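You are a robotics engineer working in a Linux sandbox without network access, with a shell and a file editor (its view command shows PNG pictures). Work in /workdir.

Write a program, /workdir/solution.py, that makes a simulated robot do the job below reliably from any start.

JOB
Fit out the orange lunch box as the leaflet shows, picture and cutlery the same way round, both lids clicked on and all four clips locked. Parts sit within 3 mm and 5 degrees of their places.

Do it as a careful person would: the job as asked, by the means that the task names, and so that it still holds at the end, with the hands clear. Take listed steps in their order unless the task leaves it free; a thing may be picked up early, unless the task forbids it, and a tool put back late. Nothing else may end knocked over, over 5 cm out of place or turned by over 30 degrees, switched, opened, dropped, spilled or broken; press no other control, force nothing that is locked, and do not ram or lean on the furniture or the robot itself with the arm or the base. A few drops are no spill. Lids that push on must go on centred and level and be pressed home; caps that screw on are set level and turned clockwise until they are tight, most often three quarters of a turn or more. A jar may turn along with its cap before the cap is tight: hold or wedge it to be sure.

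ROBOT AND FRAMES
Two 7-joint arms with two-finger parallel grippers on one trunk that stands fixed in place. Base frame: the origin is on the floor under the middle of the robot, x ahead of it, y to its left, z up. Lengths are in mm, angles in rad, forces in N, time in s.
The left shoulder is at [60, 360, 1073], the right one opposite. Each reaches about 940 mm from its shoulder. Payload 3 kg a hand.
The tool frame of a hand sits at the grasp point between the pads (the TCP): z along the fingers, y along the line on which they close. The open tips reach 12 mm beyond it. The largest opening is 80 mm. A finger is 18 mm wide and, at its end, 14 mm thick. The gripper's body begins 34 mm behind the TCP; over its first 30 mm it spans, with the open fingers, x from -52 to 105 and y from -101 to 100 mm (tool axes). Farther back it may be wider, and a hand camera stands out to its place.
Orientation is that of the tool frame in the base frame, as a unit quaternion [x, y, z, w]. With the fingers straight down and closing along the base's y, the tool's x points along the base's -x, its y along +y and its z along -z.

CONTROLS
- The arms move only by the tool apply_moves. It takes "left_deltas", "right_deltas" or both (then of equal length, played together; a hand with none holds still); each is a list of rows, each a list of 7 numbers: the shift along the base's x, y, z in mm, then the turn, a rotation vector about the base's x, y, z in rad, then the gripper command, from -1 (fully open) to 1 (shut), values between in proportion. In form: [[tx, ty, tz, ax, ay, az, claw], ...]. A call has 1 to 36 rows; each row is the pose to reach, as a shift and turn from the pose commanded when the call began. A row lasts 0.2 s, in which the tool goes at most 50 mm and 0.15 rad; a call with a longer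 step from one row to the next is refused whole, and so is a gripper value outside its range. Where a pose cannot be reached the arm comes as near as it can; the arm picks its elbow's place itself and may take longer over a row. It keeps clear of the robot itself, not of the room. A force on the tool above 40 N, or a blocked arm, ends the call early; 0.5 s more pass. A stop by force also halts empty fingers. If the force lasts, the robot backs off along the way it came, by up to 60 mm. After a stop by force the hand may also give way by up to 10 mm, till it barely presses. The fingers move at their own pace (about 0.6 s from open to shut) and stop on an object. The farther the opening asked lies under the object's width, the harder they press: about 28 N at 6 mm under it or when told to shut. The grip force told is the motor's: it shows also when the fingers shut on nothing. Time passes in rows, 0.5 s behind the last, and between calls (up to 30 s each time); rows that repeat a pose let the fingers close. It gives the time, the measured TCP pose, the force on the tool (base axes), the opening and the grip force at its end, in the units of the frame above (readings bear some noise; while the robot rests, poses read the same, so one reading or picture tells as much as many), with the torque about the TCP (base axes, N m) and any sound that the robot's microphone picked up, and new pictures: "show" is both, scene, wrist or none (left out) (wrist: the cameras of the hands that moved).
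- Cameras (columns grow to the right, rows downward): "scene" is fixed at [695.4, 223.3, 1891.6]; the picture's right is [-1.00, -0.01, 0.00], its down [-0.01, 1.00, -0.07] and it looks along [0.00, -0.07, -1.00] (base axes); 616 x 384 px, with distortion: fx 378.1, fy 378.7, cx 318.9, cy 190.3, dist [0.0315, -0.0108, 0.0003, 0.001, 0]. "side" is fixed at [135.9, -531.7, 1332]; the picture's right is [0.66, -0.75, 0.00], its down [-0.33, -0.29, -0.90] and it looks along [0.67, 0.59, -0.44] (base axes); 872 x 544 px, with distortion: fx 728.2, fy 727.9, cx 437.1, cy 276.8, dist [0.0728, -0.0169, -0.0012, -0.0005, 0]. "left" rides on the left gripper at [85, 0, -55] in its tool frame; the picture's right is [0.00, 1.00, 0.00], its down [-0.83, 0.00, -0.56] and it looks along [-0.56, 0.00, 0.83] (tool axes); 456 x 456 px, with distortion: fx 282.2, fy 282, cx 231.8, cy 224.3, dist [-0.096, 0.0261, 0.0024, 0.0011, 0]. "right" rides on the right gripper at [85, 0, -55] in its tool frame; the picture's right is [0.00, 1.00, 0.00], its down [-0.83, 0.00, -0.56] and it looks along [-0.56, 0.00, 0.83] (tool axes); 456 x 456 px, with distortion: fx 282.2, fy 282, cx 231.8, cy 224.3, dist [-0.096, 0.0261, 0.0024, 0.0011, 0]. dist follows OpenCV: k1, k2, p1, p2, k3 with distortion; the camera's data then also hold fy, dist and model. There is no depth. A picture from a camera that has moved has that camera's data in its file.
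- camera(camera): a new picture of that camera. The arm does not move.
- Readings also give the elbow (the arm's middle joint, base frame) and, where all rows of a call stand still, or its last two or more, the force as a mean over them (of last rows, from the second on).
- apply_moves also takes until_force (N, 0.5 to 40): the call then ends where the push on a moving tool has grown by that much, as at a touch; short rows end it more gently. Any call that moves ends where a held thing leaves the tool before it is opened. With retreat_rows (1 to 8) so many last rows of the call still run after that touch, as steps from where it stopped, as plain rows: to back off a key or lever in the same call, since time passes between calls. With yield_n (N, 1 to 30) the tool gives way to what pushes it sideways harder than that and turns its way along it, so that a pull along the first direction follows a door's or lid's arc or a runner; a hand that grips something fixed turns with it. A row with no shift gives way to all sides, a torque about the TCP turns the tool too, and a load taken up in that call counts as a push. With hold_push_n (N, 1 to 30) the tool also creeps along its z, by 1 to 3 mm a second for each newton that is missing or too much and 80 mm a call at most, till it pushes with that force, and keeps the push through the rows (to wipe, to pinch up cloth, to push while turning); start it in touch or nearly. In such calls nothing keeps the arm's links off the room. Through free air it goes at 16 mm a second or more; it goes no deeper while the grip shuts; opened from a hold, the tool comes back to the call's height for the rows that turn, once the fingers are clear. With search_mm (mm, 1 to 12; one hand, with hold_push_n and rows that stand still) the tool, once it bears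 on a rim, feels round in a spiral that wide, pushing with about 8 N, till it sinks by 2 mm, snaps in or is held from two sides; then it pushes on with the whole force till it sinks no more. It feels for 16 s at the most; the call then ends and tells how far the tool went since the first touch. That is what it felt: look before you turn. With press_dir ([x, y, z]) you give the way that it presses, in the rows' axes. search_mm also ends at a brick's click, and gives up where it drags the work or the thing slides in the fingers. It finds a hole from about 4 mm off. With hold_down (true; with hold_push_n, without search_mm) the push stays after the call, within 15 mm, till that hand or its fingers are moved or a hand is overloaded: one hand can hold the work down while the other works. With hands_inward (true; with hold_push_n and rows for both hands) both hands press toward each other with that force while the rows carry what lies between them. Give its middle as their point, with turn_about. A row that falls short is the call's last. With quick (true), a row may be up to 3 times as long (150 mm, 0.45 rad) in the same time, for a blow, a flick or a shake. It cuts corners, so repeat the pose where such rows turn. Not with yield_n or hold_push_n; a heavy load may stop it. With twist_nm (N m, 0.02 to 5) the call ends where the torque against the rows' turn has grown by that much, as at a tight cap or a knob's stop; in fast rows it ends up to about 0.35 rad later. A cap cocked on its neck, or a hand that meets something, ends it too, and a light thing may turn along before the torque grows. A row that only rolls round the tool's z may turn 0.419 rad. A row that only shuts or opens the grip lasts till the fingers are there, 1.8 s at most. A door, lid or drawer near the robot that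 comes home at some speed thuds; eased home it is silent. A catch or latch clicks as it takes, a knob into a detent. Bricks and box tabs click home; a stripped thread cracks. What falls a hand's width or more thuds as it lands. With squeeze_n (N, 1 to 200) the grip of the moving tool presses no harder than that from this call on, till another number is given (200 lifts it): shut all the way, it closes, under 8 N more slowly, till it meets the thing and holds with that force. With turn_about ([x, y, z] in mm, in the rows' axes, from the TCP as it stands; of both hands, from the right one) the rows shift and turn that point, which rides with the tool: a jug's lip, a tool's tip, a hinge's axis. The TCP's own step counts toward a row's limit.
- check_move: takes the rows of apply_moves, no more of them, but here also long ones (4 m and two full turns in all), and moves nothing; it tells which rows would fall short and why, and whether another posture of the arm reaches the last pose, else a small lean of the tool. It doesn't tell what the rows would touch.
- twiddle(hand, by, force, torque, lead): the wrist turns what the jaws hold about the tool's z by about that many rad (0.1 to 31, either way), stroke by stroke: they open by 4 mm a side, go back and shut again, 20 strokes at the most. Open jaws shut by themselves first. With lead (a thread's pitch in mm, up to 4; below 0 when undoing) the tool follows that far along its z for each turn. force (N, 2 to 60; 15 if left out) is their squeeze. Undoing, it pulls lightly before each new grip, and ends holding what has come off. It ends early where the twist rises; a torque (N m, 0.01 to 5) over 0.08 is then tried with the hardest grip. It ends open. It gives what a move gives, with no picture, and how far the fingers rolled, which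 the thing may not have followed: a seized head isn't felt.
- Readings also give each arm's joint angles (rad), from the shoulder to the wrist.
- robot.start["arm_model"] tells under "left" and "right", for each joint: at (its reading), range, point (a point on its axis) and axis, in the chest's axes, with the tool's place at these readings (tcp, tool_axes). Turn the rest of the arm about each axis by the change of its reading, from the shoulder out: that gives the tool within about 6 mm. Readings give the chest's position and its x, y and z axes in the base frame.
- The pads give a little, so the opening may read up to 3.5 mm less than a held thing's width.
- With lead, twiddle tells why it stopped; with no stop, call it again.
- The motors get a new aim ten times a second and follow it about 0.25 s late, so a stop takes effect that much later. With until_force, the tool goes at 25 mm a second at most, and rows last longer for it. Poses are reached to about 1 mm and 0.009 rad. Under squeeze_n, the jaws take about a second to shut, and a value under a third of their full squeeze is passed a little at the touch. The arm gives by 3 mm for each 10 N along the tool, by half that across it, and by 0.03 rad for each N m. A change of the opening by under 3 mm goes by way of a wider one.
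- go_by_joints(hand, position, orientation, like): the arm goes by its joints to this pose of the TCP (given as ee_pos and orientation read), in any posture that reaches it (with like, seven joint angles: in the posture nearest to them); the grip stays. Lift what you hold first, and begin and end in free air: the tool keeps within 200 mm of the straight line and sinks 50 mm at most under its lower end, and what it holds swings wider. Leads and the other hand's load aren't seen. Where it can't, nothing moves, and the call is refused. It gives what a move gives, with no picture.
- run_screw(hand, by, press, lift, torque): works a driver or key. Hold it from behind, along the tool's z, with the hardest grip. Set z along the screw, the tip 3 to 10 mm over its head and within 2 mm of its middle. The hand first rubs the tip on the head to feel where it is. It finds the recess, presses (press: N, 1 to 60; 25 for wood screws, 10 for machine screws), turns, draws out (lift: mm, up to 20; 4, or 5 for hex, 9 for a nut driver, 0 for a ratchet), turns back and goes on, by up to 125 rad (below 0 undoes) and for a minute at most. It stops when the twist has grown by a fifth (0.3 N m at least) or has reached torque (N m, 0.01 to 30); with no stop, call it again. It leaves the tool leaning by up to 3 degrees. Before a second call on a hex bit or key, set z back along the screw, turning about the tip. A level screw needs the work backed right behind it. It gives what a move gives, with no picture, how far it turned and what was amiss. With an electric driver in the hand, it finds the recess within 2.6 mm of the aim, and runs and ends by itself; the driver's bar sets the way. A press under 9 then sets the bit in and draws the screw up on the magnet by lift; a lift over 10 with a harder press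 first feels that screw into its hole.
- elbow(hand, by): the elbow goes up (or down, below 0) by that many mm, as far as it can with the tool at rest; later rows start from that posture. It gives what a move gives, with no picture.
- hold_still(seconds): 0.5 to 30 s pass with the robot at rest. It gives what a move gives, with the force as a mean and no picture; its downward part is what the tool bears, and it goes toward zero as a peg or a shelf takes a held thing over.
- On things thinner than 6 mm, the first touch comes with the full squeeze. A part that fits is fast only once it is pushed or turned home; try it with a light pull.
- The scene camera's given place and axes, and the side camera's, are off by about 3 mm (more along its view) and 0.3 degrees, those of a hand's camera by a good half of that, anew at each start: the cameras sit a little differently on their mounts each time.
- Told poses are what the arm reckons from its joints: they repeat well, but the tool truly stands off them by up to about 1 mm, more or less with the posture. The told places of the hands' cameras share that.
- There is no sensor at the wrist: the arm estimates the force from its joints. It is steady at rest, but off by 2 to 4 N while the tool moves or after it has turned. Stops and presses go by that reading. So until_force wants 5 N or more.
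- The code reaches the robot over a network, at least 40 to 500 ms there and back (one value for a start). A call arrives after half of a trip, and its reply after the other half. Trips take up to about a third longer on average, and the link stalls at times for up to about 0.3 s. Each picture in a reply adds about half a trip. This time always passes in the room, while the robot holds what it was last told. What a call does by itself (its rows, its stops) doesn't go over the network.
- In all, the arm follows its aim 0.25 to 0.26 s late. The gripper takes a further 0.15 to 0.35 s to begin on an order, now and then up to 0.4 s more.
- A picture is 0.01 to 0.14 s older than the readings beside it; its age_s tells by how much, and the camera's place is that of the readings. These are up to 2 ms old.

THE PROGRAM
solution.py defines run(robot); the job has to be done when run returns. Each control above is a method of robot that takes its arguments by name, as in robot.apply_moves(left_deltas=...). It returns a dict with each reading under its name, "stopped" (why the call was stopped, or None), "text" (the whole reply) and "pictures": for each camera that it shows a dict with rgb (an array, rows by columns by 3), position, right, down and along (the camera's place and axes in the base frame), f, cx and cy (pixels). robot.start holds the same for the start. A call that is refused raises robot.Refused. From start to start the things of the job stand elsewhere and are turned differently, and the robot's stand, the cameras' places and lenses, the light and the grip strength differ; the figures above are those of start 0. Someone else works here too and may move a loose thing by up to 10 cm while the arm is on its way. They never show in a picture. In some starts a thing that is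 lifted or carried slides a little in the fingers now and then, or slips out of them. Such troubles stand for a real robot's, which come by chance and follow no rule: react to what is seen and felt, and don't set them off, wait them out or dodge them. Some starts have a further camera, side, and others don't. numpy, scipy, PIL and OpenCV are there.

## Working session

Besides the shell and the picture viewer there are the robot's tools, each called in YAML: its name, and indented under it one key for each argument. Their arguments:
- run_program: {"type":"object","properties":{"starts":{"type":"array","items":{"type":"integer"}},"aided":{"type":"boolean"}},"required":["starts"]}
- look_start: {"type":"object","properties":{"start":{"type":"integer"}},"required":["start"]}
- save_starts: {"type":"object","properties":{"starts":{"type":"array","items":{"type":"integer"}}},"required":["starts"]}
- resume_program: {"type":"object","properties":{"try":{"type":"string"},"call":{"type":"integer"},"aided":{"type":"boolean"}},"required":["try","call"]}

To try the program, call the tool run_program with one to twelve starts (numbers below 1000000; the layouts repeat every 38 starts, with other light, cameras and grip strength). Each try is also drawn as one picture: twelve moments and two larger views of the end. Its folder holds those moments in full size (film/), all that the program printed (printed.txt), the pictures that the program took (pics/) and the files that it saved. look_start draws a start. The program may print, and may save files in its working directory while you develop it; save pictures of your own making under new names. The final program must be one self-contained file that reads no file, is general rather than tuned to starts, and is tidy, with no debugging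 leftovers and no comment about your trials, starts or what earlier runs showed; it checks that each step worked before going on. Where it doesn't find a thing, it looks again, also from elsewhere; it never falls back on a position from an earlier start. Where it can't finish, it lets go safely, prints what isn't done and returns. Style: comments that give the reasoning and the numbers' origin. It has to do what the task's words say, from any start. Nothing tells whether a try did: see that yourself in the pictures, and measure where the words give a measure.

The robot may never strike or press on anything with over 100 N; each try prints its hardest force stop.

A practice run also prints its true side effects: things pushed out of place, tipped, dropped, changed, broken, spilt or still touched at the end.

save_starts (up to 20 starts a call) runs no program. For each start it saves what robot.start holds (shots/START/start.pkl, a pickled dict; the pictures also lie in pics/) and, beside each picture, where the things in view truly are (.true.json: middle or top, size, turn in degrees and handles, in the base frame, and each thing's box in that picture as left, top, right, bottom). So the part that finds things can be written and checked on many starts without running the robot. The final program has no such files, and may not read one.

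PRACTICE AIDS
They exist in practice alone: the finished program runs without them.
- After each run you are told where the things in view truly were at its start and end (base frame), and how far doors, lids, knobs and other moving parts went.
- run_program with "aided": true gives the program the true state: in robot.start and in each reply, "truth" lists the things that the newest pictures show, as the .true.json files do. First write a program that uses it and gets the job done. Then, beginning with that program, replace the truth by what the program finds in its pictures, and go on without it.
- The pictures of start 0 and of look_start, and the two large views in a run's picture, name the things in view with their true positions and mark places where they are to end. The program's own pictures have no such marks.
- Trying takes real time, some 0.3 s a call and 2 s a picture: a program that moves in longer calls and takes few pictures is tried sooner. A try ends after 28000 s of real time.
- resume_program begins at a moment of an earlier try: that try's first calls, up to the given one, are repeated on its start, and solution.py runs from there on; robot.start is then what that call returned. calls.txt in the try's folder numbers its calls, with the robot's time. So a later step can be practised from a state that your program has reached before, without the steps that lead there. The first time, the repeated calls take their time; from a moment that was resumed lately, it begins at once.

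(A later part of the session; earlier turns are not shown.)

```bash
cd /workdir/dev && ls && cat head.py p0_geo.py dbg.py p1_parts.py
```

```text
build.py
bundle.py
collect.py
dbg.py
ed.py
ev
exp.py
exp0.py
geo.py
head.py
kin.py
ld.py
leaf.py
lg
lib0.py
m.png
m1.png
m2.png
mock.py
mock0.py
mont.py
old
p0_geo.py
p1_parts.py
p2_vis.py
p3_arm.py
p4_bench.py
p5_job.py
pad.py
pad2.py
panel1.png
panel2.png
panel3.png
panel4.png
panel5.png
panel6.png
t.py
tr.py
why.py
"""Fit out the orange lunch box as its leaflet shows."""

import itertools
import re
from collections import Counter
from dataclasses import dataclass, replace

import cv2
import numpy as np
from scipy.ndimage import gaussian_filter1d
from scipy.spatial.transform import Rotation


class Trouble(Exception):
    """A step did not go as planned; the caller looks again and retries."""


# ------------------------------------------------------------------ geometry
# Poses are 4 x 4 matrices. Lengths are in mm and angles in degrees.

def pose(x=0.0, y=0.0, z=0.0, yaw=0.0, pitch=0.0, roll=0.0):
    result = np.eye(4)
    result[:3, :3] = Rotation.from_euler("ZYX", [yaw, pitch, roll], degrees=True).as_matrix()
    result[:3, 3] = x, y, z
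    return result


def from_vector(vector):
    """The pose for a shift and a rotation vector."""
    result = np.eye(4)
    result[:3, :3] = Rotation.from_rotvec(np.radians(vector[3:])).as_matrix()
    result[:3, 3] = vector[:3]
    return result


def to_vector(frame):
    return np.r_[frame[:3, 3], np.degrees(Rotation.from_matrix(frame[:3, :3]).as_rotvec())]


def relative(frame, other):
    """The pose of other as seen from frame."""
    return np.linalg.solve(frame, other)


def apart(a, b):
    """Distance and angle between two poses."""
    vector = to_vector(relative(a, b))
    return np.linalg.norm(vector[:3]), np.linalg.norm(vector[3:])


def placed(frame, points):
    return np.asarray(points, float) @ frame[:3, :3].T + frame[:3, 3]


def raised(frame, by):
    return pose(z=by) @ frame


def lean(frame):
    """Angle of a frame's z axis from the upright."""
    return np.degrees(np.arccos(np.clip(frame[2, 2], -1, 1)))


def yaw_of(frame):
    return np.degrees(np.arctan2(frame[1, 0] - frame[0, 1], frame[0, 0] + frame[1, 1]))


def tilt_of(frame):
    """The level rotation vector that is left of an orientation without its yaw."""
    return to_vector(frame @ pose(yaw=-yaw_of(frame)))[3:5]


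def wrapped(angle, period=360):
    return (angle + period / 2) % period - period / 2


DOWN = pose(pitch=180)


def hand(x=0.0, y=0.0, z=0.0, yaw=0.0, pitch=0.0, roll=0.0):
    """A tool pose with the fingers down. At yaw 0 they close along y, with the
    camera on the -x side; pitch then swings the tips away from the camera."""
    return pose(x, y, z, yaw, -pitch, roll) @ DOWN


import pickle
LOG=open('log.txt','w'); ORIGIN=np.zeros(3)
np.set_printoptions(suppress=True,precision=1,linewidth=200)
def log(*a): print(*a,file=LOG,flush=True)
def trace(arm,target):
    L=arm.reply;h=arm.name
    known=('left_','right_','chest','t:','pictures')
    extra=[l[:150] for l in L['text'].split('\n') if not l.startswith(known) and 'joints allow' not in l and 'so far' not in l and not l.endswith('can: row 1')]
    y,t=yaw_of(arm.pose@DOWN),tilt_of(arm.pose@DOWN); w=arm.wrist(arm.pose)-arm.shoulder; e=np.array(L[h+"_elbow"])-arm.shoulder; dev=(w[0]*e[1]-w[1]*e[0])/np.hypot(*w[:2])
    log('   ',L['t'],h[0],arm.pose[:3,3]-ORIGIN,'e%d'%dev,'yaw %.1f'%y,t,'err',(arm.pose-target)[:3,3],'F',*L[h+'_ft_force'],'w',L[h+'_grip_width'],L[h+'_gripper_force'],*extra)
SHOTS=[]
def shot(arm,r):
    SHOTS.append((arm.name,arm.pose,arm.width,list(arm.camera_errors),ORIGIN.copy())); pickle.dump(SHOTS,open('shots.pkl','wb'))
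    T=r.get('truth') or []; T=T['things'] if isinstance(T,dict) else T
    keep={'lunch box divider':'div','pickle tub':'tub','pickle tub lid':'tlid','small fork':'fork','small spoon':'spoon','balloon lunch box lid':'lid','orange lunch box':'box'}
    log('  LOOK',len(SHOTS)-1,*['| %s %d %d %d y%d t%d'%(keep[t['name']],*t['centre'],t['yaw']+90,t.get('tilt',0)) for t in T if t['name'] in keep])
# --------------------------------------------------------------------- parts
# Each part's frame has its origin in the middle of its underside and, once the
# part is in place, the box's axes: x across the box, y toward the cutlery end.
# Sizes are measured on the parts; places come from the leaflet's drawings.

def ring(half_x, half_y, radius, z):
    """Points round a level rectangle with rounded corners."""
    angles = np.radians([quarter + a for quarter in range(0, 360, 90) for a in np.linspace(0.1, 89.9, 7)])
    ways = np.c_[np.cos(angles), np.sin(angles)]
    return np.c_[np.sign(ways) * [half_x - radius, half_y - radius] + ways * radius, np.full(len(ways), z)]


def solid(*sections, y=0.0):
    """A convex body, as the points of its level sections."""
    return np.vstack([ring(*section) for section in sections]) + [0, y, 0]


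def block(x, y, z, frame=np.eye(4)):
    """A cuboid with these spans, as the pose of its middle and its half sizes."""
    spans = np.array([x, y, z], float)
    return frame @ pose(*spans.mean(axis=1)), np.ptp(spans, axis=1) / 2


def corners(cuboid):
    frame, half = cuboid
    return placed(frame, half * list(itertools.product((-1, 1), repeat=3)))


def both_ways(x, y, z):
    return [block(x, y, z), block(x, y, z, pose(yaw=180))]


@dataclass(eq=False, repr=False)
class Grip:
    tool: np.ndarray     # the tool's pose in the part's frame
    width: float         # what the opening reads when the part is held
    enter: float         # the opening on the way in
    leave: float         # the opening to let go
    hold: float = 0.0    # the opening asked for while holding
    butt: float = 0.0    # the fingers come down this far off and then slide up against the part
    cost: float = 0.0
    hang: np.ndarray = None   # the part's pose in the tool frame once it is lifted

    def __post_init__(self):
        if self.hang is None:
            self.hang = np.linalg.inv(self.tool)


@dataclass(eq=False, repr=False)
class Part:
    name: str
    colour: str
    solids: list                # what the cameras see of it
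    blocks: list                # what the hands must avoid
    symmetric: bool = True      # whether half a turn makes no difference
    goal: np.ndarray = None     # its place in the box
    holder: tuple = None        # the work board's support for it, if it has one
    entry: float = 0.0          # from this height over its place it may touch something
    guided: float = 1.8         # from this height down it drops home by itself
    grips: tuple = ()           # grips that fit into the box
    spare_grips: tuple = ()     # grips that only serve to bring it nearer
    sharp: object = None        # (points, eye) -> which points of its outline to trust
    marks: tuple = ()           # coloured spots that tell which way round it lies

    def turns(self, frame):
        return [frame, frame @ pose(yaw=180)] if self.symmetric else [frame]


SLANTS = range(-50, 51, 10)   # a slanted hand reaches up to 90 mm farther than an upright one


def outside_grips(length, width, heights):
    """Grips across a small part. The higher ones keep the tips off a step beside it."""
    return tuple(
        Grip(pose(yaw=yaw) @ hand(x=shift, z=z + 0.02 * abs(pitch), pitch=pitch), size - 1,
             min(size + 14, 80), min(size + 8, 80),
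             cost=abs(pitch) / 15 + abs(shift) / 10 + (size == length) + (z - heights[0]) / 2)
        for size, yaws, shifts in ((width, (0, 180), (0, 10, -10, 20, -20)), (length, (90, -90), (0, 9, -9)))
        for yaw in yaws for shift in shifts for pitch in SLANTS for z in heights)


def wall_grips(length, width, z):
    """Pinches on a tub's wall. If the hand leans outward too, the tub tips up as the fingers shut."""
    walls = [pose(yaw=yaw) @ pose(shift, size / 2, z)
             for size, yaws, shifts in ((width, (0, 180), (0, 14, -14)), (length, (90, -90), [0]))
             for yaw in yaws for shift in shifts]
    tools = [(hand(yaw=yaw, pitch=pitch), abs(pitch) / 15) for yaw in (0, 180) for pitch in SLANTS]
    return tuple(
        Grip(wall @ pose(roll=-out) @ tool, 1, 22, 14, cost=3 + cost + out / 8,
             hang=np.linalg.inv(wall @ pose(roll=-4) @ tool))   # the wall itself leans by 4 degrees
        for wall in walls for tool, cost in tools for out in (4, 12, 20))


BOX = Part(
    "orange box", "orange", symmetric=False, goal=pose(),
    sharp=lambda points, eye: points[:, 2] < 45,   # the flange; highlights blur the rim above it
    solids=[solid((62.4, 101.3, 29.5, 42.3), (62.4, 101.3, 29.5, 44.2), (56.3, 95.3, 23.4, 50)),
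            solid((49, 88, 17, 0), (56, 95, 23, 42))],
    blocks=[block((-50, 50), (-89, 89), (0, 3)),
            *both_ways((53.8, 62.5), (-95, 95), (25, 50)), *both_ways((49, 54), (-89, 89), (0, 25)),
            *both_ways((-56, 56), (92.8, 101.5), (25, 50)), *both_ways((-50, 50), (88, 93), (0, 25))])
CRADLES = [block((x - 9, x + 9), (y - 2, y + 2), (3, 20)) for x in (-20, 20) for y in (8, 31.5, 72.5)]
BOX.blocks += CRADLES

# In the shade the divider's faces are as grey as the board; its top edge is always bright.
DIVIDER = Part(
    "divider", "white", goal=pose(0, -18, 3), holder=(-5, -160, 0), entry=40, guided=15,
    solids=[solid((48.7, 1.4, 0.1, 43.7))],
    sharp=lambda points, eye: points[:, 0] * np.sign(eye[0]) < 47.4,   # the near end runs on down the end face
    blocks=[block((-51, 51), (-1.5, 1.5), (0, 44))],
    grips=tuple(Grip(hand(z=39, yaw=yaw, pitch=pitch), 2.2, 20, 14, cost=abs(pitch) / 8)
                for yaw in (0, 180) for pitch in (0, 8, -8, 16, -16)))

# The box leaves no room for a finger beside the tub, so the fingers spread inside it.
TUB = Part(
    "tub", "green", goal=pose(0, -54, 3), entry=52, guided=6,
    solids=[solid((36.6, 25.6, 12.4, 31.7), (34.4, 23.4, 10.4, 0))],
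    blocks=[block((-36.5, 36.5), (-19, 19), (0, 32)), block((-30, 30), (-25.5, 25.5), (0, 32))],
    grips=tuple(Grip(hand(z=31, yaw=yaw), width, width - 12, width - 10, hold=width + 8, cost=cost)
                for yaw, width, cost in ((0, 18.2, 0), (180, 18.2, 0), (90, 40.8, 1), (-90, 40.8, 1))),
    spare_grips=outside_grips(73, 51, [28]) + wall_grips(72, 50, 28))

# Held by its ends and by its top 4 mm only: the fingers thicken upward, and any
# deeper they would wedge inside the box's rim, which is 107.6 wide.
TUB_LID = Part(
    "tub lid", "yellow", goal=pose(0, -54, 32.6), entry=20,
    solids=[solid((37.8, 26.8, 13.8, 3.5), (37.8, 26.8, 13.8, 11.3))],
    blocks=[block((-38, 38), (-20, 20), (3, 12)), block((-31, 31), (-27, 27), (3, 12))],
    grips=tuple(Grip(hand(z=20.5, yaw=yaw), 75, 80, 79, cost=4) for yaw in (90, -90)),
    spare_grips=outside_grips(76, 54, [15, 17, 19]), marks=(("yellow", (0, 0, 11.5)),))

# Between the two cradles, and shallow, so that the fingers' flare stays over the rim.
# The higher grip is for a piece that lies flat on the board.
HANDLE_GRIPS = tuple(Grip(hand(y=16, z=z, yaw=yaw), 8.8, 18, 12.5, cost=cost)
                     for z, cost in ((10, 0), (13, 2)) for yaw in (90, -90))
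HANDLE = solid((5, 30, 1.5, 3), y=15)   # its top; the sides are in the shade until it is lifted
CUTLERY_BLOCKS = [block((-5, 5), (-15, 45), (0, 4)), block((-12, 12), (-45, -15), (0, 5))]

FORK = Part(
    "fork", "blue", symmetric=False, goal=pose(-20, 36, 20), holder=(-80, -285, 12), entry=14, guided=3,
    sharp=lambda points, eye: points[:, 1] > -40,   # the tines fade out before they end
    solids=[HANDLE, np.array([[side * x, y, 2] for side in (1, -1) for x, y in ((5, -12), (10.5, -21.3), (9.6, -45))])],
    blocks=CUTLERY_BLOCKS, grips=HANDLE_GRIPS)

SPOON = Part(
    "spoon", "white", symmetric=False, goal=pose(20, 36, 20), holder=(-38, -285, 12), entry=14, guided=3,
    solids=[HANDLE, ring(1, 1, 1, 5) * [12.2, 16.3, 1] + [0, -29, 0]],
    blocks=CUTLERY_BLOCKS, grips=HANDLE_GRIPS)

# The lid is too wide for the jaws, so they take an end clip by its two ends. The
# fingers' sides butt against the lid's skirt, or the hinge would fold; it droops
# by 3 degrees. What the cameras follow is the picture inside the red frame.
LID = Part(
    "box lid", "not red", symmetric=False, goal=pose(0, 0, 46), holder=(-10, 250, 25), entry=18,
    solids=[solid((53.1, 92.1, 20, 8.4))],
    blocks=[block((-63, 63), (-102, 102), (0, 10)),
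            *both_ways((63, 86), (-53, 53), (4, 17)), *both_ways((-27, 27), (102, 125), (4, 17))],
    grips=tuple(Grip(pose(yaw=yaw) @ hand(y=111, z=10.5, yaw=-90), 54.2, 62, 64, butt=3,
                     hang=relative(hand(y=111, z=10.5, yaw=-90, pitch=3), pose(yaw=yaw))) for yaw in (0, 180)),
    marks=(("green", (17, -26, 8.4)), ("red", (21.5, 61, 8.4))))

# The clips' hinges on the lid, each with its x pointing outward, in the leaflet's order.
CLIPS = {name: pose(yaw=yaw) @ pose(out, 0, 7.5) for name, yaw, out in (
    ("near clip", 180, 64.5), ("far clip", 0, 64.5), ("right clip", -90, 103.5), ("left clip", 90, 103.5))}
OPEN_CLIP = [[(x, y, 1 + 0.36 * x) for x in (10, 14) for y in range(-20, 21, 5)]]   # it rises by 20 degrees
CLIP_LIP = 6   # a shut clip's lip stands this far outside its hinge

# In the box the parts' sides mirror its orange; only their tops stand out.
SEEN_IN_BOX = {TUB: replace(TUB, sharp=lambda points, eye: points[:, 2] > 28),
               TUB_LID: replace(TUB_LID, colour="light", solids=[solid((37.6, 26.6, 13.6, 11.5))])}
SEEN_IN_HAND = {part: replace(part, solids=[solid((5, 30, 1.5, 0), (5, 30, 1.5, 3.6), y=15), part.solids[1]])
                for part in (FORK, SPOON)} | {TUB: SEEN_IN_BOX[TUB]}

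LIDS = TUB_LID, LID
CONTENTS = DIVIDER, TUB, TUB_LID, FORK, SPOON
PARTS = *CONTENTS, LID   # in the leaflet's order

# The workplace, from the box's spot on the work board.
FURNITURE = [
    block((-127, 700), (-1500, 1500), (-200, -9)),              # bench
    block((-125, 85), (-380, 380), (-100, 0)),                  # work board
    block((-25, 15), (-168, -152), (0, 10)),                    # the divider's stand
    *(block((-90, -28), (y - 2, y + 2), (0, top))               # cutlery rests
      for y, top in ((-248.5, 18), (-289.5, 18), (-313, 12))),
    block((-55, 35), (170, 330), (0, 30)),                      # the lid's block
    block((-6, 200), (-202, 230), (0, 315), pose(98, 0, -9, pitch=30)),   # leaflet, with 6 mm to spare
    block((-86, 300), (-1300, -554), (-9, 1200)),               # shelf rack, with 6 mm to spare
    block((185, 700), (-1500, -345), (-9, 15)),                 # flat things behind the board
    block((235, 700), (-345, 1500), (-9, 15)),
    block((300, 700), (-1500, 1500), (-9, 300))]                # tall things along the wall
```

```bash
cd /workdir/dev && cat p2_vis.py p3_arm.py
```

```text
# -------------------------------------------------------------------- vision

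CAMERA_AT = np.array([85.0, 0.0, -55.0])   # a hand camera's nominal place in the tool frame

# Per colour: the hue, how far it may stray, and the least saturation. The bench
# and the wooden rests share the box's hue, but stay under its saturation.
COLOURS = {"red": (3, 14, 0.35), "orange": (29, 16, 0.55), "yellow": (54, 14, 0.45),
           "green": (115, 40, 0.25), "blue": (214, 20, 0.3)}


def ramp(value, low, high):
    return np.clip((value - low) / (high - low), 0, 1)


def sample(image, pixels):
    """The image's values at an array of pixels, rows by columns by 2."""
    return cv2.remap(image, pixels.astype(np.float32), None, cv2.INTER_LINEAR, borderMode=cv2.BORDER_REPLICATE)


def finger_solids(width):
    """The fingers in the tool frame: pads 18 wide and 14 thick, on arms that flare outward."""
    def section(z, half_x, inner, outer):
        return [[x, width / 2 + y, z] for x in (-half_x, half_x) for y in (inner, outer)]
    pad = section(12, 9, 0, 14) + section(-4.5, 9, 0, 17)
    root = section(-4.5, 9, 8, 17) + section(-24, 10, 12, 26) + section(-34, 10, 10, 27)
    return [np.array(piece) * [1, side, 1] for piece in (pad, root) for side in (1, -1)]


class View:
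    """A picture freed of lens distortion, with its camera's pose."""

    def __init__(self, picture, eye=None):
        height, width = picture["rgb"].shape[:2]
        lens = np.array([[picture["f"], 0, picture["cx"]],
                         [0, picture.get("fy", picture["f"]), picture["cy"]], [0, 0, 1]])
        border = 20   # room for what the lens has drawn inward
        self.focal, self.centre = lens.diagonal()[:2], lens[:2, 2] + border
        source, _ = cv2.initUndistortRectifyMap(
            lens, np.array(picture.get("dist", [0] * 5), float), None,
            lens + [[0, 0, border], [0, 0, border], [0, 0, 0]],
            (width + 2 * border, height + 2 * border), cv2.CV_32FC2)
        self.rgb = sample(np.asarray(picture["rgb"], np.float32) / 255, source)
        self.hidden = ((source < 2) | (source > [width - 3, height - 3])).any(axis=2).astype(np.uint8)
        self.eye = np.array(picture["position"] if eye is None else eye, float)
        self.axes = np.array([picture["right"], picture["down"], picture["along"]], float)
        self.scores = {}

    def project(self, points):
        local = (points - self.eye) @ self.axes.T
        return local[..., :2] / np.maximum(local[..., 2:], 5) * self.focal + self.centre

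    def on_level(self, pixel, z):
        """The point at height z that a pixel shows."""
        ray = np.r_[(pixel - self.centre) / self.focal, 1] @ self.axes
        return self.eye + ray * (z - self.eye[2]) / min(ray[2], -0.05)

    def scale(self, point):
        """Pixels per mm at a point."""
        return self.focal[0] / max((point - self.eye) @ self.axes[2], 30)

    def cover(self, solids, frame, grow=0):
        """The mask of the pixels that these bodies would fill."""
        mask = np.zeros_like(self.hidden)
        for points in solids:
            hull = cv2.convexHull(np.int32(np.round(self.project(placed(frame, points)))))
            cv2.fillConvexPoly(mask, hull, 1)
            if grow:
                cv2.polylines(mask, [hull], True, 1, 2 * grow)
        return mask

    def score(self, colour):
        """An image that falls by about 1 from a part of this colour to what lies behind it."""
        if colour not in self.scores:
            smooth = cv2.GaussianBlur(self.rgb, (0, 0), 0.7)
            if colour in ("white", "light"):   # only a ratio holds in any light: half as bright again
                score = np.log((smooth.min(axis=2) if colour == "white" else smooth[..., 1]) + 0.05) / np.log(1.5)
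            elif colour.startswith("not "):
                score = 1 - self.score(colour[4:])
            else:
                hue, saturation, value = cv2.split(cv2.cvtColor(smooth, cv2.COLOR_RGB2HSV))
                middle, stray, least = COLOURS[colour]
                score = (ramp(np.abs(wrapped(hue - middle)), stray + 4, stray - 4)
                         * ramp(saturation, least - 0.1, least + 0.1) * ramp(value, 0.05, 0.12))
            self.scores[colour] = score.astype(np.float32)
        return self.scores[colour]

    def along(self, starts, ends):
        """Points about 2 px apart along these lines, with the lines' normals in the picture."""
        way = self.project(ends) - self.project(starts)
        length = np.linalg.norm(way, axis=1) + 1e-9
        run = np.r_[0, np.cumsum(np.minimum(length, 600))]
        share, line = np.modf(np.interp(np.arange(1, run[-1], 2), run, np.arange(len(run))))
        line = line.astype(int)
        normals = way[:, ::-1] * [1, -1] / length[:, None]
        return starts[line] + share[:, None] * (ends - starts)[line], normals[line]

    def outline(self, part, frame):
        """Points on a part's silhouette, with its outward normals."""
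        hulls = []
        for points in part.solids:
            points = placed(frame, points)
            hulls.append(points[cv2.convexHull(np.float32(self.project(points)), returnPoints=False)[:, 0]])
        points, normals = self.along(np.vstack(hulls), np.vstack([np.roll(h, -1, axis=0) for h in hulls]))
        keep = sample(self.cover(part.solids, frame), (self.project(points) + 2.5 * normals)[None])[0] == 0
        if part.sharp:
            keep &= part.sharp(*(placed(np.linalg.inv(frame), p) for p in (points, self.eye)))
        return points[keep], normals[keep]

    def edges(self, colour, pixels, normals, reach, hidden):
        """How far along each normal the colour ends, whether it does, and whether that can be seen."""
        steps = np.arange(-reach - 2.5, reach + 2.6, 0.5)
        probes = pixels[:, None] + steps[:, None] * normals[:, None]
        score = sample(self.score(colour), probes)
        blocked = cv2.dilate(sample(hidden, probes), np.ones((1, 11)))[:, 5:-5] > 0
        # The score says which edge is the part's; the raw colours say more exactly where it lies.
        fall = np.clip(np.maximum(score[:, :-10], score[:, 2:-8]) - score[:, 10:], 0, 1) * ~blocked
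        slope = np.linalg.norm(gaussian_filter1d(sample(self.rgb, probes), 1.6, axis=1, order=1), axis=2)
        peak = (slope[:, 5:-5] >= slope[:, 4:-6]) & (slope[:, 5:-5] > slope[:, 6:-4])
        merit = peak * fall * np.sqrt(slope[:, 5:-5]) * (1 - 0.4 * (steps[5:-5] / reach) ** 2)
        rows, best = np.arange(len(pixels)), merit.argmax(axis=1)
        before, at, after = (slope[rows, best + k] for k in (4, 5, 6))
        fine = np.clip((after - before) / np.maximum(2 * at - before - after, 1e-9), -1, 1) / 4
        seen = ~blocked[:, blocked.shape[1] // 2]
        found = seen & (fall * peak > 0.25)[rows, best] & (at > 0.008)   # twice the grain's slope
        return steps[best + 5] + fine, found, seen

    def align(self, colour, outline, guess, doubt, hidden):
        """Move a model until its edges lie on the picture's (Gauss-Newton, robust weights).

        doubt: how far the guess may be off along and about the model's x, y and z.
        Gives the pose, the share of the visible edges that match, and the share that is visible."""
        change, doubt = np.zeros(6), np.array(doubt, float)
        first = np.clip(2 * np.r_[doubt[:2], doubt[2] / 2].max() * self.scale(guess[:3, 3]), 4, 24)
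        for reach in np.r_[np.geomspace(first, 3, 8).round(), 3]:
            frame = guess @ from_vector(change)
            points, normals = outline(frame)
            pixels = self.project(points)
            offset, found, seen = self.edges(colour, pixels, normals, reach, hidden)
            if found.sum() < 12:
                return guess, 0.0, seen.mean()
            local = placed(np.linalg.inv(frame), points)
            rates = np.stack([((self.project(placed(guess @ from_vector(change + nudge), local)) - pixels)
                               * normals).sum(axis=1) / 0.01 for nudge in np.eye(6) * 0.01], axis=1)
            step = np.zeros(6)
            for width in (reach, reach / 2, reach / 4):
                # Neighbouring edge points err alike: all together count as 12 readings of 0.35 px.
                weight = found / (1 + ((offset - rates @ step) / width) ** 2) ** 2 * 100 / found.sum()
                step = np.linalg.solve(rates.T * weight @ rates + np.diag(doubt ** -2),
                                       rates.T * weight @ offset - change / doubt ** 2)
            change += step
        matched = found * np.exp(-((offset - rates @ step) / 2) ** 2)
        self.last = pixels, normals, offset, found, seen, matched > .6  #DBG
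        return guess @ from_vector(change), matched.sum() / seen.sum(), seen.mean()

    def fit(self, part, guess, doubt, hidden=0):
        return self.align(part.colour, lambda frame: self.outline(part, frame), guess, doubt, self.hidden | hidden)

    def shows_marks(self, part, frame):
        return all(sample(self.score(colour), self.project(placed(frame, [[point]])))[0, 0] > 0.3
                   for colour, point in part.marks)

    def blobs(self, colour):
        """Outlines of the patches of a colour; for white, at several levels of brightness."""
        score = self.score(colour)
        levels = np.arange(np.percentile(score, 25), score.max(), 0.4) if colour == "white" else [0.5]
        for level in levels:
            mask = np.uint8((score > level) & (self.hidden == 0))
            for contour in cv2.findContours(mask, cv2.RETR_LIST, cv2.CHAIN_APPROX_SIMPLE)[0]:
                if cv2.contourArea(contour, oriented=True) < -40:   # holes run the other way round
                    yield contour

    def guesses(self, part, contour, level, attitude):
        """Poses that lay the part's silhouette over a patch, each with the share of overlap."""
        def middle(mask):
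            moments = cv2.moments(mask, True)
            return np.array([moments["m10"], moments["m01"]]) / max(moments["m00"], 1)

        patch = cv2.drawContours(np.zeros_like(self.hidden), [contour], 0, 1, -1)
        points = placed(attitude, np.vstack(part.solids))
        height = level + np.ptp(points[:, 2]) / 2
        spot = self.on_level(middle(patch), height)
        for yaw in range(0, 180 if part.symmetric and lean(attitude) < 1 else 360, 10):
            frame = pose(*spot, yaw) @ pose(*-points.mean(axis=0)) @ attitude
            frame = pose(*spot - self.on_level(middle(self.cover(part.solids, frame)), height)) @ frame
            mask = self.cover(part.solids, frame) & ~self.hidden
            if self.shows_marks(part, frame):
                yield cv2.countNonZero(mask & patch) / cv2.countNonZero(mask | patch), frame

    def roughness(self, blocks, frame):
        """How much edge there is where these blocks would be seen."""
        grey = cv2.GaussianBlur(self.rgb.mean(axis=2), (0, 0), 1)
        return np.hypot(*np.gradient(grey))[self.cover(map(corners, blocks), frame, 2) > 0].mean()

    def camera_error(self, tool, width):
        """How far a hand camera sits off its nominal place, from where it sees the
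        borders between the dark pads and the light fingers; None if they don't show."""
        y, top = width / 2 + 9.3, -4.1
        starts = [[9, y, top + 13], [7, y, top], [9, -y, top + 1.5], [-7, -y, top]]
        ends = [[9, y, top + 1.5], [-7, y, top], [9, -y, top + 13], [7, -y, top]]
        fingers, match, _ = self.align(
            "not white", lambda frame: self.along(placed(frame, starts), placed(frame, ends)),
            tool, (3, 3, 3, 0.01, 0.01, 0.01), self.hidden)
        return -relative(tool, fingers)[:3, 3] if match > 0.85 else None


# ---------------------------------------------------------------------- arms

ROW_TURN = 7.0        # a row may turn 0.15 rad (8.6 degrees)
CALL_ROWS = 36        # the most that a call takes
TOUCH = 6             # N; the force reading is off by up to 4 N on the move
TIPS = 12             # the fingertips reach this far beyond the TCP
WRIST_BACK, WRIST_ASIDE = 207, 88   # the wrist from the TCP, read off the arm model
WRIST_RANGE = 250, 700              # from the shoulder; the elbow's stop is at 707
TWIST_RANGE = 150                   # the last joint goes 164 degrees each way


def batches(items, size):
    return [items[first:first + size] for first in range(0, len(items), size)]


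def grid(xs, ys, zs, radius=0):
    return [(*point, radius) for point in itertools.product(xs, ys, zs)]


# The hand behind the fingers, as balls (x, y, z, radius) in the tool frame.
HAND_BALLS = np.array(
    grid((-8, 8), np.linspace(-90, 90, 13), [-44], 10)             # gripper body
    + grid([0], np.linspace(-72, 72, 7), (-64, -90), 29)
    + grid([-42], np.linspace(-36, 36, 5), (-55, -80), 10)         # sensor box
    + grid([90], (-28, 0, 28), [-70], 22) + grid([55], [0], [-100], 15)   # camera and its stalk
    + grid([0], [0], (-140, -200, -260), 55))                      # last link


class Arm:
    """One arm: its readings, its straight moves and its hand camera."""

    def __init__(self, robot, name, heard):
        self.robot, self.name, self.heard = robot, name, heard
        self.side = 1 if name == "left" else -1
        self.reply = robot.start
        self.shoulder = (np.array(robot.start["arm_model"][name]["point"][0])
                         @ np.array(robot.start["chest axes"]) + robot.start["chest position"])
        self.rest = hand(*self.shoulder + [320, 90 * self.side, -70])
        self.aim, self.readings = self.pose, 1
        self.opening = 80.0
        self.camera_errors = []

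    @property
    def pose(self):
        result = pose(*self.reply[self.name + "_ee_pos"])
        result[:3, :3] = Rotation.from_quat(self.reply[self.name + "_orientation"]).as_matrix()
        return result

    @property
    def width(self):
        return self.reply[self.name + "_grip_width"]

    def wrist(self, tool):
        toward = placed(np.linalg.inv(tool), self.shoulder)[:2]
        return placed(tool, [*toward * WRIST_ASIDE / np.linalg.norm(toward), -WRIST_BACK])

    def stretch(self, tool):
        return np.linalg.norm(self.wrist(tool) - self.shoulder)

    def elbow_drift(self):
        """How far the elbow stands beside the upright plane through shoulder and wrist."""
        (x, y, _), (ex, ey, _) = [self.wrist(self.pose), self.reply[self.name + "_elbow"]] - self.shoulder
        return abs(x * ey - y * ex) / np.hypot(x, y)

    def twist(self, tool):
        """The tool's yaw, as that at the last joint's mid-range and the turn away from it."""
        dx, dy, _ = tool[:3, 3] - self.shoulder
        middle = np.degrees(np.arctan2(dy, dx)) - 45 * self.side
        return middle, wrapped(yaw_of(tool @ DOWN) - middle)

    def reaches(self, tool, slack=0):
        return (WRIST_RANGE[0] - slack < self.stretch(tool) < WRIST_RANGE[1] + slack
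                and abs(self.twist(tool)[1]) < TWIST_RANGE + slack)

    def balls(self, tool, opening):
        """Fingers, hand and forearm as balls in the base frame."""
        fingers = np.vstack([np.r_[piece, (piece[4:] + piece[:-4]) / 2] for piece in finger_solids(opening)])
        wrist = self.wrist(tool)
        forearm = np.linspace(wrist, (wrist + self.shoulder) / 2 + [0, 0, 100], 5)
        return np.vstack([np.c_[placed(tool, fingers), np.zeros(len(fingers))],
                          np.c_[placed(tool, HAND_BALLS[:, :3]), HAND_BALLS[:, 3]],
                          np.c_[forearm, np.linspace(70, 130, 5)]])   # 60 thick, and room for the elbow's drift

    def path(self, poses, step):
        """Row poses along straight lines; the yaw goes the way round that the last joint allows."""
        marks = [np.r_[p[:3, 3], tilt_of(p @ DOWN), sum(self.twist(p))] for p in poses]
        rows = []
        for a, b in zip(marks, marks[1:]):
            count = max(np.linalg.norm((b - a)[:3]) / step, np.linalg.norm((b - a)[3:]) / ROW_TURN)
            for mark in np.linspace(a, b, int(count) + 2)[1:]:
                rows.append(from_vector(np.r_[mark[:5], 0]) @ hand(yaw=mark[5]))
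        return rows

    def deltas(self, rows):
        back, claw = np.linalg.inv(self.aim), 1 - self.opening / 40
        return {self.name + "_deltas": [
            np.r_[(row - self.aim)[:3, 3], np.radians(to_vector(row @ back)[3:]), claw].tolist() for row in rows]}

    def play(self, rows, **options):
        """Send rows; tells why the robot stopped early, if it did."""
        moves = max(apart(self.aim, rows[-1])) > 0.01
        self.reply = self.robot.apply_moves(**self.deltas(rows), **options)
        for line in re.findall(r"heard:(.*)", self.reply["text"]):
            self.heard += re.findall(r"snap|pop|click", line)
        trace(self, rows[-1])  #DBG
        # Rows count from the commanded pose, which is not told. Each move ends some
        # 0.4 mm off it, differently each time, so it is estimated as a running mean.
        if self.reply["stopped"] or (not options and max(apart(self.pose, rows[-1])) > 3):
            self.aim, self.readings = self.pose, 0
        elif options:   # feeling its way, the arm may be giving under a push
            self.aim = rows[-1]
        elif moves:
            self.readings = min(self.readings + 1, 6)
            self.aim = rows[-1] @ from_vector(to_vector(relative(rows[-1], self.pose)) / self.readings)
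        return self.reply["stopped"]

    def follow(self, rows):
        stopped = self.play(rows)
        if stopped or max(apart(self.pose, rows[-1])) > 6:
            raise Trouble(f"the {self.name} arm did not get there: {stopped or 'out of reach'}")

    def move(self, *targets, step=45):
        for rows in batches(self.path([self.aim, *targets], step), CALL_ROWS):
            self.follow(rows)

    def cruise(self, route, step):
        """A long move. The elbow drifts sideways by up to 5 mm a row, toward the
        room and the joints' stops, so it is raised again on the way."""
        for rows in batches(self.path([self.aim, *route], step), 6):
            self.follow(rows)
            for _ in range(2):   # a call brings it back by about 35 mm
                if self.elbow_drift() > 30:
                    self.reply, self.readings = self.robot.elbow(hand=self.name, by=100), 0
                    trace(self, self.aim)  #DBG

    def feel(self, target, beyond=0.0, force=TOUCH):
        """Go slowly to a pose and on by so much, until something is touched; tells whether it was.

        A stop acts 0.25 s late, so the last stretch goes at 5 mm/s: that adds only about 4 N."""
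        way = (target - self.aim)[:3, 3]
        way /= max(np.linalg.norm(way), 1e-6)
        near = pose(*-way * min(4, apart(self.aim, target)[0])) @ target
        rows = self.path([self.aim, near], 3) + self.path([near, pose(*way * beyond) @ target], 1)
        return any(self.play(call, until_force=force) for call in batches(rows, CALL_ROWS))

    def settle(self, target):
        """Go to a pose, and again until the move's chance error comes out under 0.4 mm."""
        for _ in range(5):
            self.move(raised(target, 1), target)
            if np.hypot(*(self.pose - target)[:2, 3]) < 0.4:
                return

    def fingers(self, opening):
        self.opening = opening
        self.play([self.aim])

    def view(self, picture):
        """The hand camera sits 1 to 3 mm off its nominal place; the fingers show by how much."""
        view = View(picture, placed(self.pose, CAMERA_AT))
        if self.width > 79 and (error := view.camera_error(self.pose, 80)) is not None:
            self.camera_errors.append(error)
        if self.camera_errors:
            view.eye = placed(self.pose, CAMERA_AT + np.median(self.camera_errors, axis=0))
        view.hidden |= view.cover(finger_solids(self.width), self.pose, 2)
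        return view

    def look(self):
        reply = self.robot.camera(camera=self.name)
        shot(self, reply)  #DBG
        return self.view(reply["pictures"][self.name])
```

```bash
cd /workdir/dev && cat p4_bench.py
```

```text
# --------------------------------------------------------------------- bench

MATCH = 0.65   # a part counts as seen when this share of its visible outline lies on edges


class Bench:
    """What is where, as last seen."""

    def __init__(self, frame):
        self.frame = frame   # the box's spot on the work board
        self.where = {}

    def blocks(self, without):
        return [(self.where[part] @ frame, half)
                for part in self.where if part is not without for frame, half in part.blocks]

    def clearance(self, without=None):
        """A function that tells how far some balls keep from everything known."""
        blocks = self.blocks(without) + [(self.frame @ frame, half) for frame, half in FURNITURE]
        into = np.linalg.inv([frame for frame, _ in blocks])
        halves = np.array([half for _, half in blocks])

        def gap(balls):
            over = np.abs(into[:, :3, :3] @ balls[:, :3].T + into[:, :3, 3:]) - halves[:, :, None]
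            return (np.linalg.norm(np.maximum(over, 0), axis=1) + np.minimum(over.max(axis=1), 0) - balls[:, 3]).min()
        return gap

    def in_box(self, point):
        x, y, _ = placed(np.linalg.inv(self.where.get(BOX, self.frame)), point)
        return abs(x) < 60 and abs(y) < 100

    def holds(self, part):
        return part in self.where and self.in_box(self.where[part][:3, 3])

    def level(self, part, point):
        """The height of the part's underside if it lies flat at this point."""
        x, y, _ = placed(np.linalg.inv(self.frame), point)
        if part is BOX:
            height = 0
        elif self.in_box(point):
            height = part.goal[2, 3]
        elif part.holder and np.hypot(x - part.holder[0], y - part.holder[1]) < 30:
            height = part.holder[2]
        else:
            height = 0 if x < 85 and abs(y) < 380 else -9
        return self.frame[2, 3] + height

    def plausible(self, part, point):
        """Whether the point lies in the work area; the leaflet's pictures and the clutter behind don't."""
        x, y, z = placed(np.linalg.inv(self.frame), point)
        if part is BOX:
            return abs(x) < 300 and abs(z) < 80
        return -140 < x < (100 if -200 < y < 230 else 230) and abs(y) < 570 and -30 < z < 80

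    def occluders(self, view, part, frame):
        """The mask of the other parts' blocks that stand between the camera and this part."""
        points, front = placed(frame, np.vstack(part.solids)), []
        for middle, half in self.blocks(part):
            local = placed(np.linalg.inv(middle), np.r_[[view.eye], points])
            outside = np.c_[local - half, -local - half]
            if outside[0, outside[1:].min(axis=0).argmax()] < 0:
                front.append(corners((middle, half)))
        return view.cover(front, np.eye(4), 2)

    def fit(self, view, part, guess, doubt):
        model = SEEN_IN_BOX.get(part, part) if self.in_box(guess[:3, 3]) else part
        return view.fit(model, guess, doubt, self.occluders(view, part, guess))

    def measure(self, view, part, guess, doubt=4):
        """The part's pose near a guess and how well it matches. One picture tells height
        and tilt poorly, so the part is taken to lie flat unless that fits clearly worse."""
        tilts = np.where(np.ptp(np.vstack(part.solids), axis=0)[1::-1] > 40, 10, 1)   # a narrow part's roll doesn't show
        free, free_match, seen = self.fit(view, part, guess, (doubt, doubt, 2 * doubt, *tilts, 5))
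        level = pose(*free[:2, 3], self.level(part, free[:3, 3]), yaw_of(free))
        flat, match, _ = self.fit(view, part, level, (3, 3, 0.6, 0.1, 0.1, 3))
        flat = pose(*flat[:2, 3], level[2, 3], yaw_of(flat))
        log('  measure', part.name, 'free %.2f flat %.2f seen %.2f' % (free_match, match, seen), to_vector(relative(self.frame, flat)), 'free-flat', to_vector(relative(flat, free)))  #DBG
        if seen < 0.3 or not view.shows_marks(part, free):
            return guess, 0.0
        alike = match > free_match - 0.05 or max(apart(flat, free)) < 2
        strayed = match > 0.8 and lean(free) > 20   # so much tilt would have spoilt the flat fit
        return (flat, match) if alike or strayed else (free, free_match)

    def find(self, view, part):
        """Search the whole picture for a part; gives its pose or None."""
        sides = np.sort(np.ptp(np.vstack(part.solids), axis=0))
        guesses = []
        for contour in view.blobs(part.colour):
            middle, size, _ = cv2.minAreaRect(contour)
            spot = view.on_level(np.array(middle), self.frame[2, 3] + 15)
            short, long = np.sort(size) / view.scale(spot)
            # Under 55 px a shape can't be told from its look-alikes.
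            if (self.plausible(part, spot) and max(size) > 55
                    and 0.55 < long / sides[2] < 1.7 and short < 1.6 * np.hypot(*sides[:2])):
                guesses += view.guesses(part, contour, self.level(part, spot), np.eye(4))
        best, best_match = None, MATCH + 0.1
        for overlap, guess in sorted(guesses, key=lambda entry: -entry[0])[:5]:
            if overlap > 0.5:
                frame, match = self.measure(view, part, self.fit(view, part, guess, (8, 8, 8, 4, 4, 6))[0])
                if match > best_match and self.plausible(part, frame[:3, 3]):
                    best, best_match = frame, match
        return best

    def update(self, view, part):
        """Look for a part where it was, then in the whole picture; forget its place if it isn't there."""
        before = self.where.get(part)
        frame, match = (None, 0) if before is None else self.measure(view, part, before)
        if match < MATCH:
            frame = self.find(view, part)
        if frame is None:
            if part is not BOX:
                self.where.pop(part, None)
            return False
        self.shift(part, frame)
        return True

    def confirm(self, view, part):
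        """Touch up a well-known pose from a picture that shows only some of the part."""
        before = self.where[part]
        frame, match, seen = self.fit(view, part, before, (1, 1, 0.4, 0.1, 0.1, 0.7))
        log('  confirm', part.name, '%.2f seen %.2f' % (match, seen), to_vector(relative(before, frame)))  #DBG
        if match > MATCH:
            self.shift(part, pose(*frame[:2, 3], before[2, 3], yaw_of(frame)))
        return match > MATCH

    def shift(self, part, frame):
        """Note a part's new pose; what is in the box goes along with it."""
        if part is BOX and BOX in self.where:
            motion = frame @ np.linalg.inv(self.where[BOX])
            self.where.update({other: motion @ at for other, at in self.where.items() if self.in_box(at[:3, 3])})
        self.where[part] = frame
```

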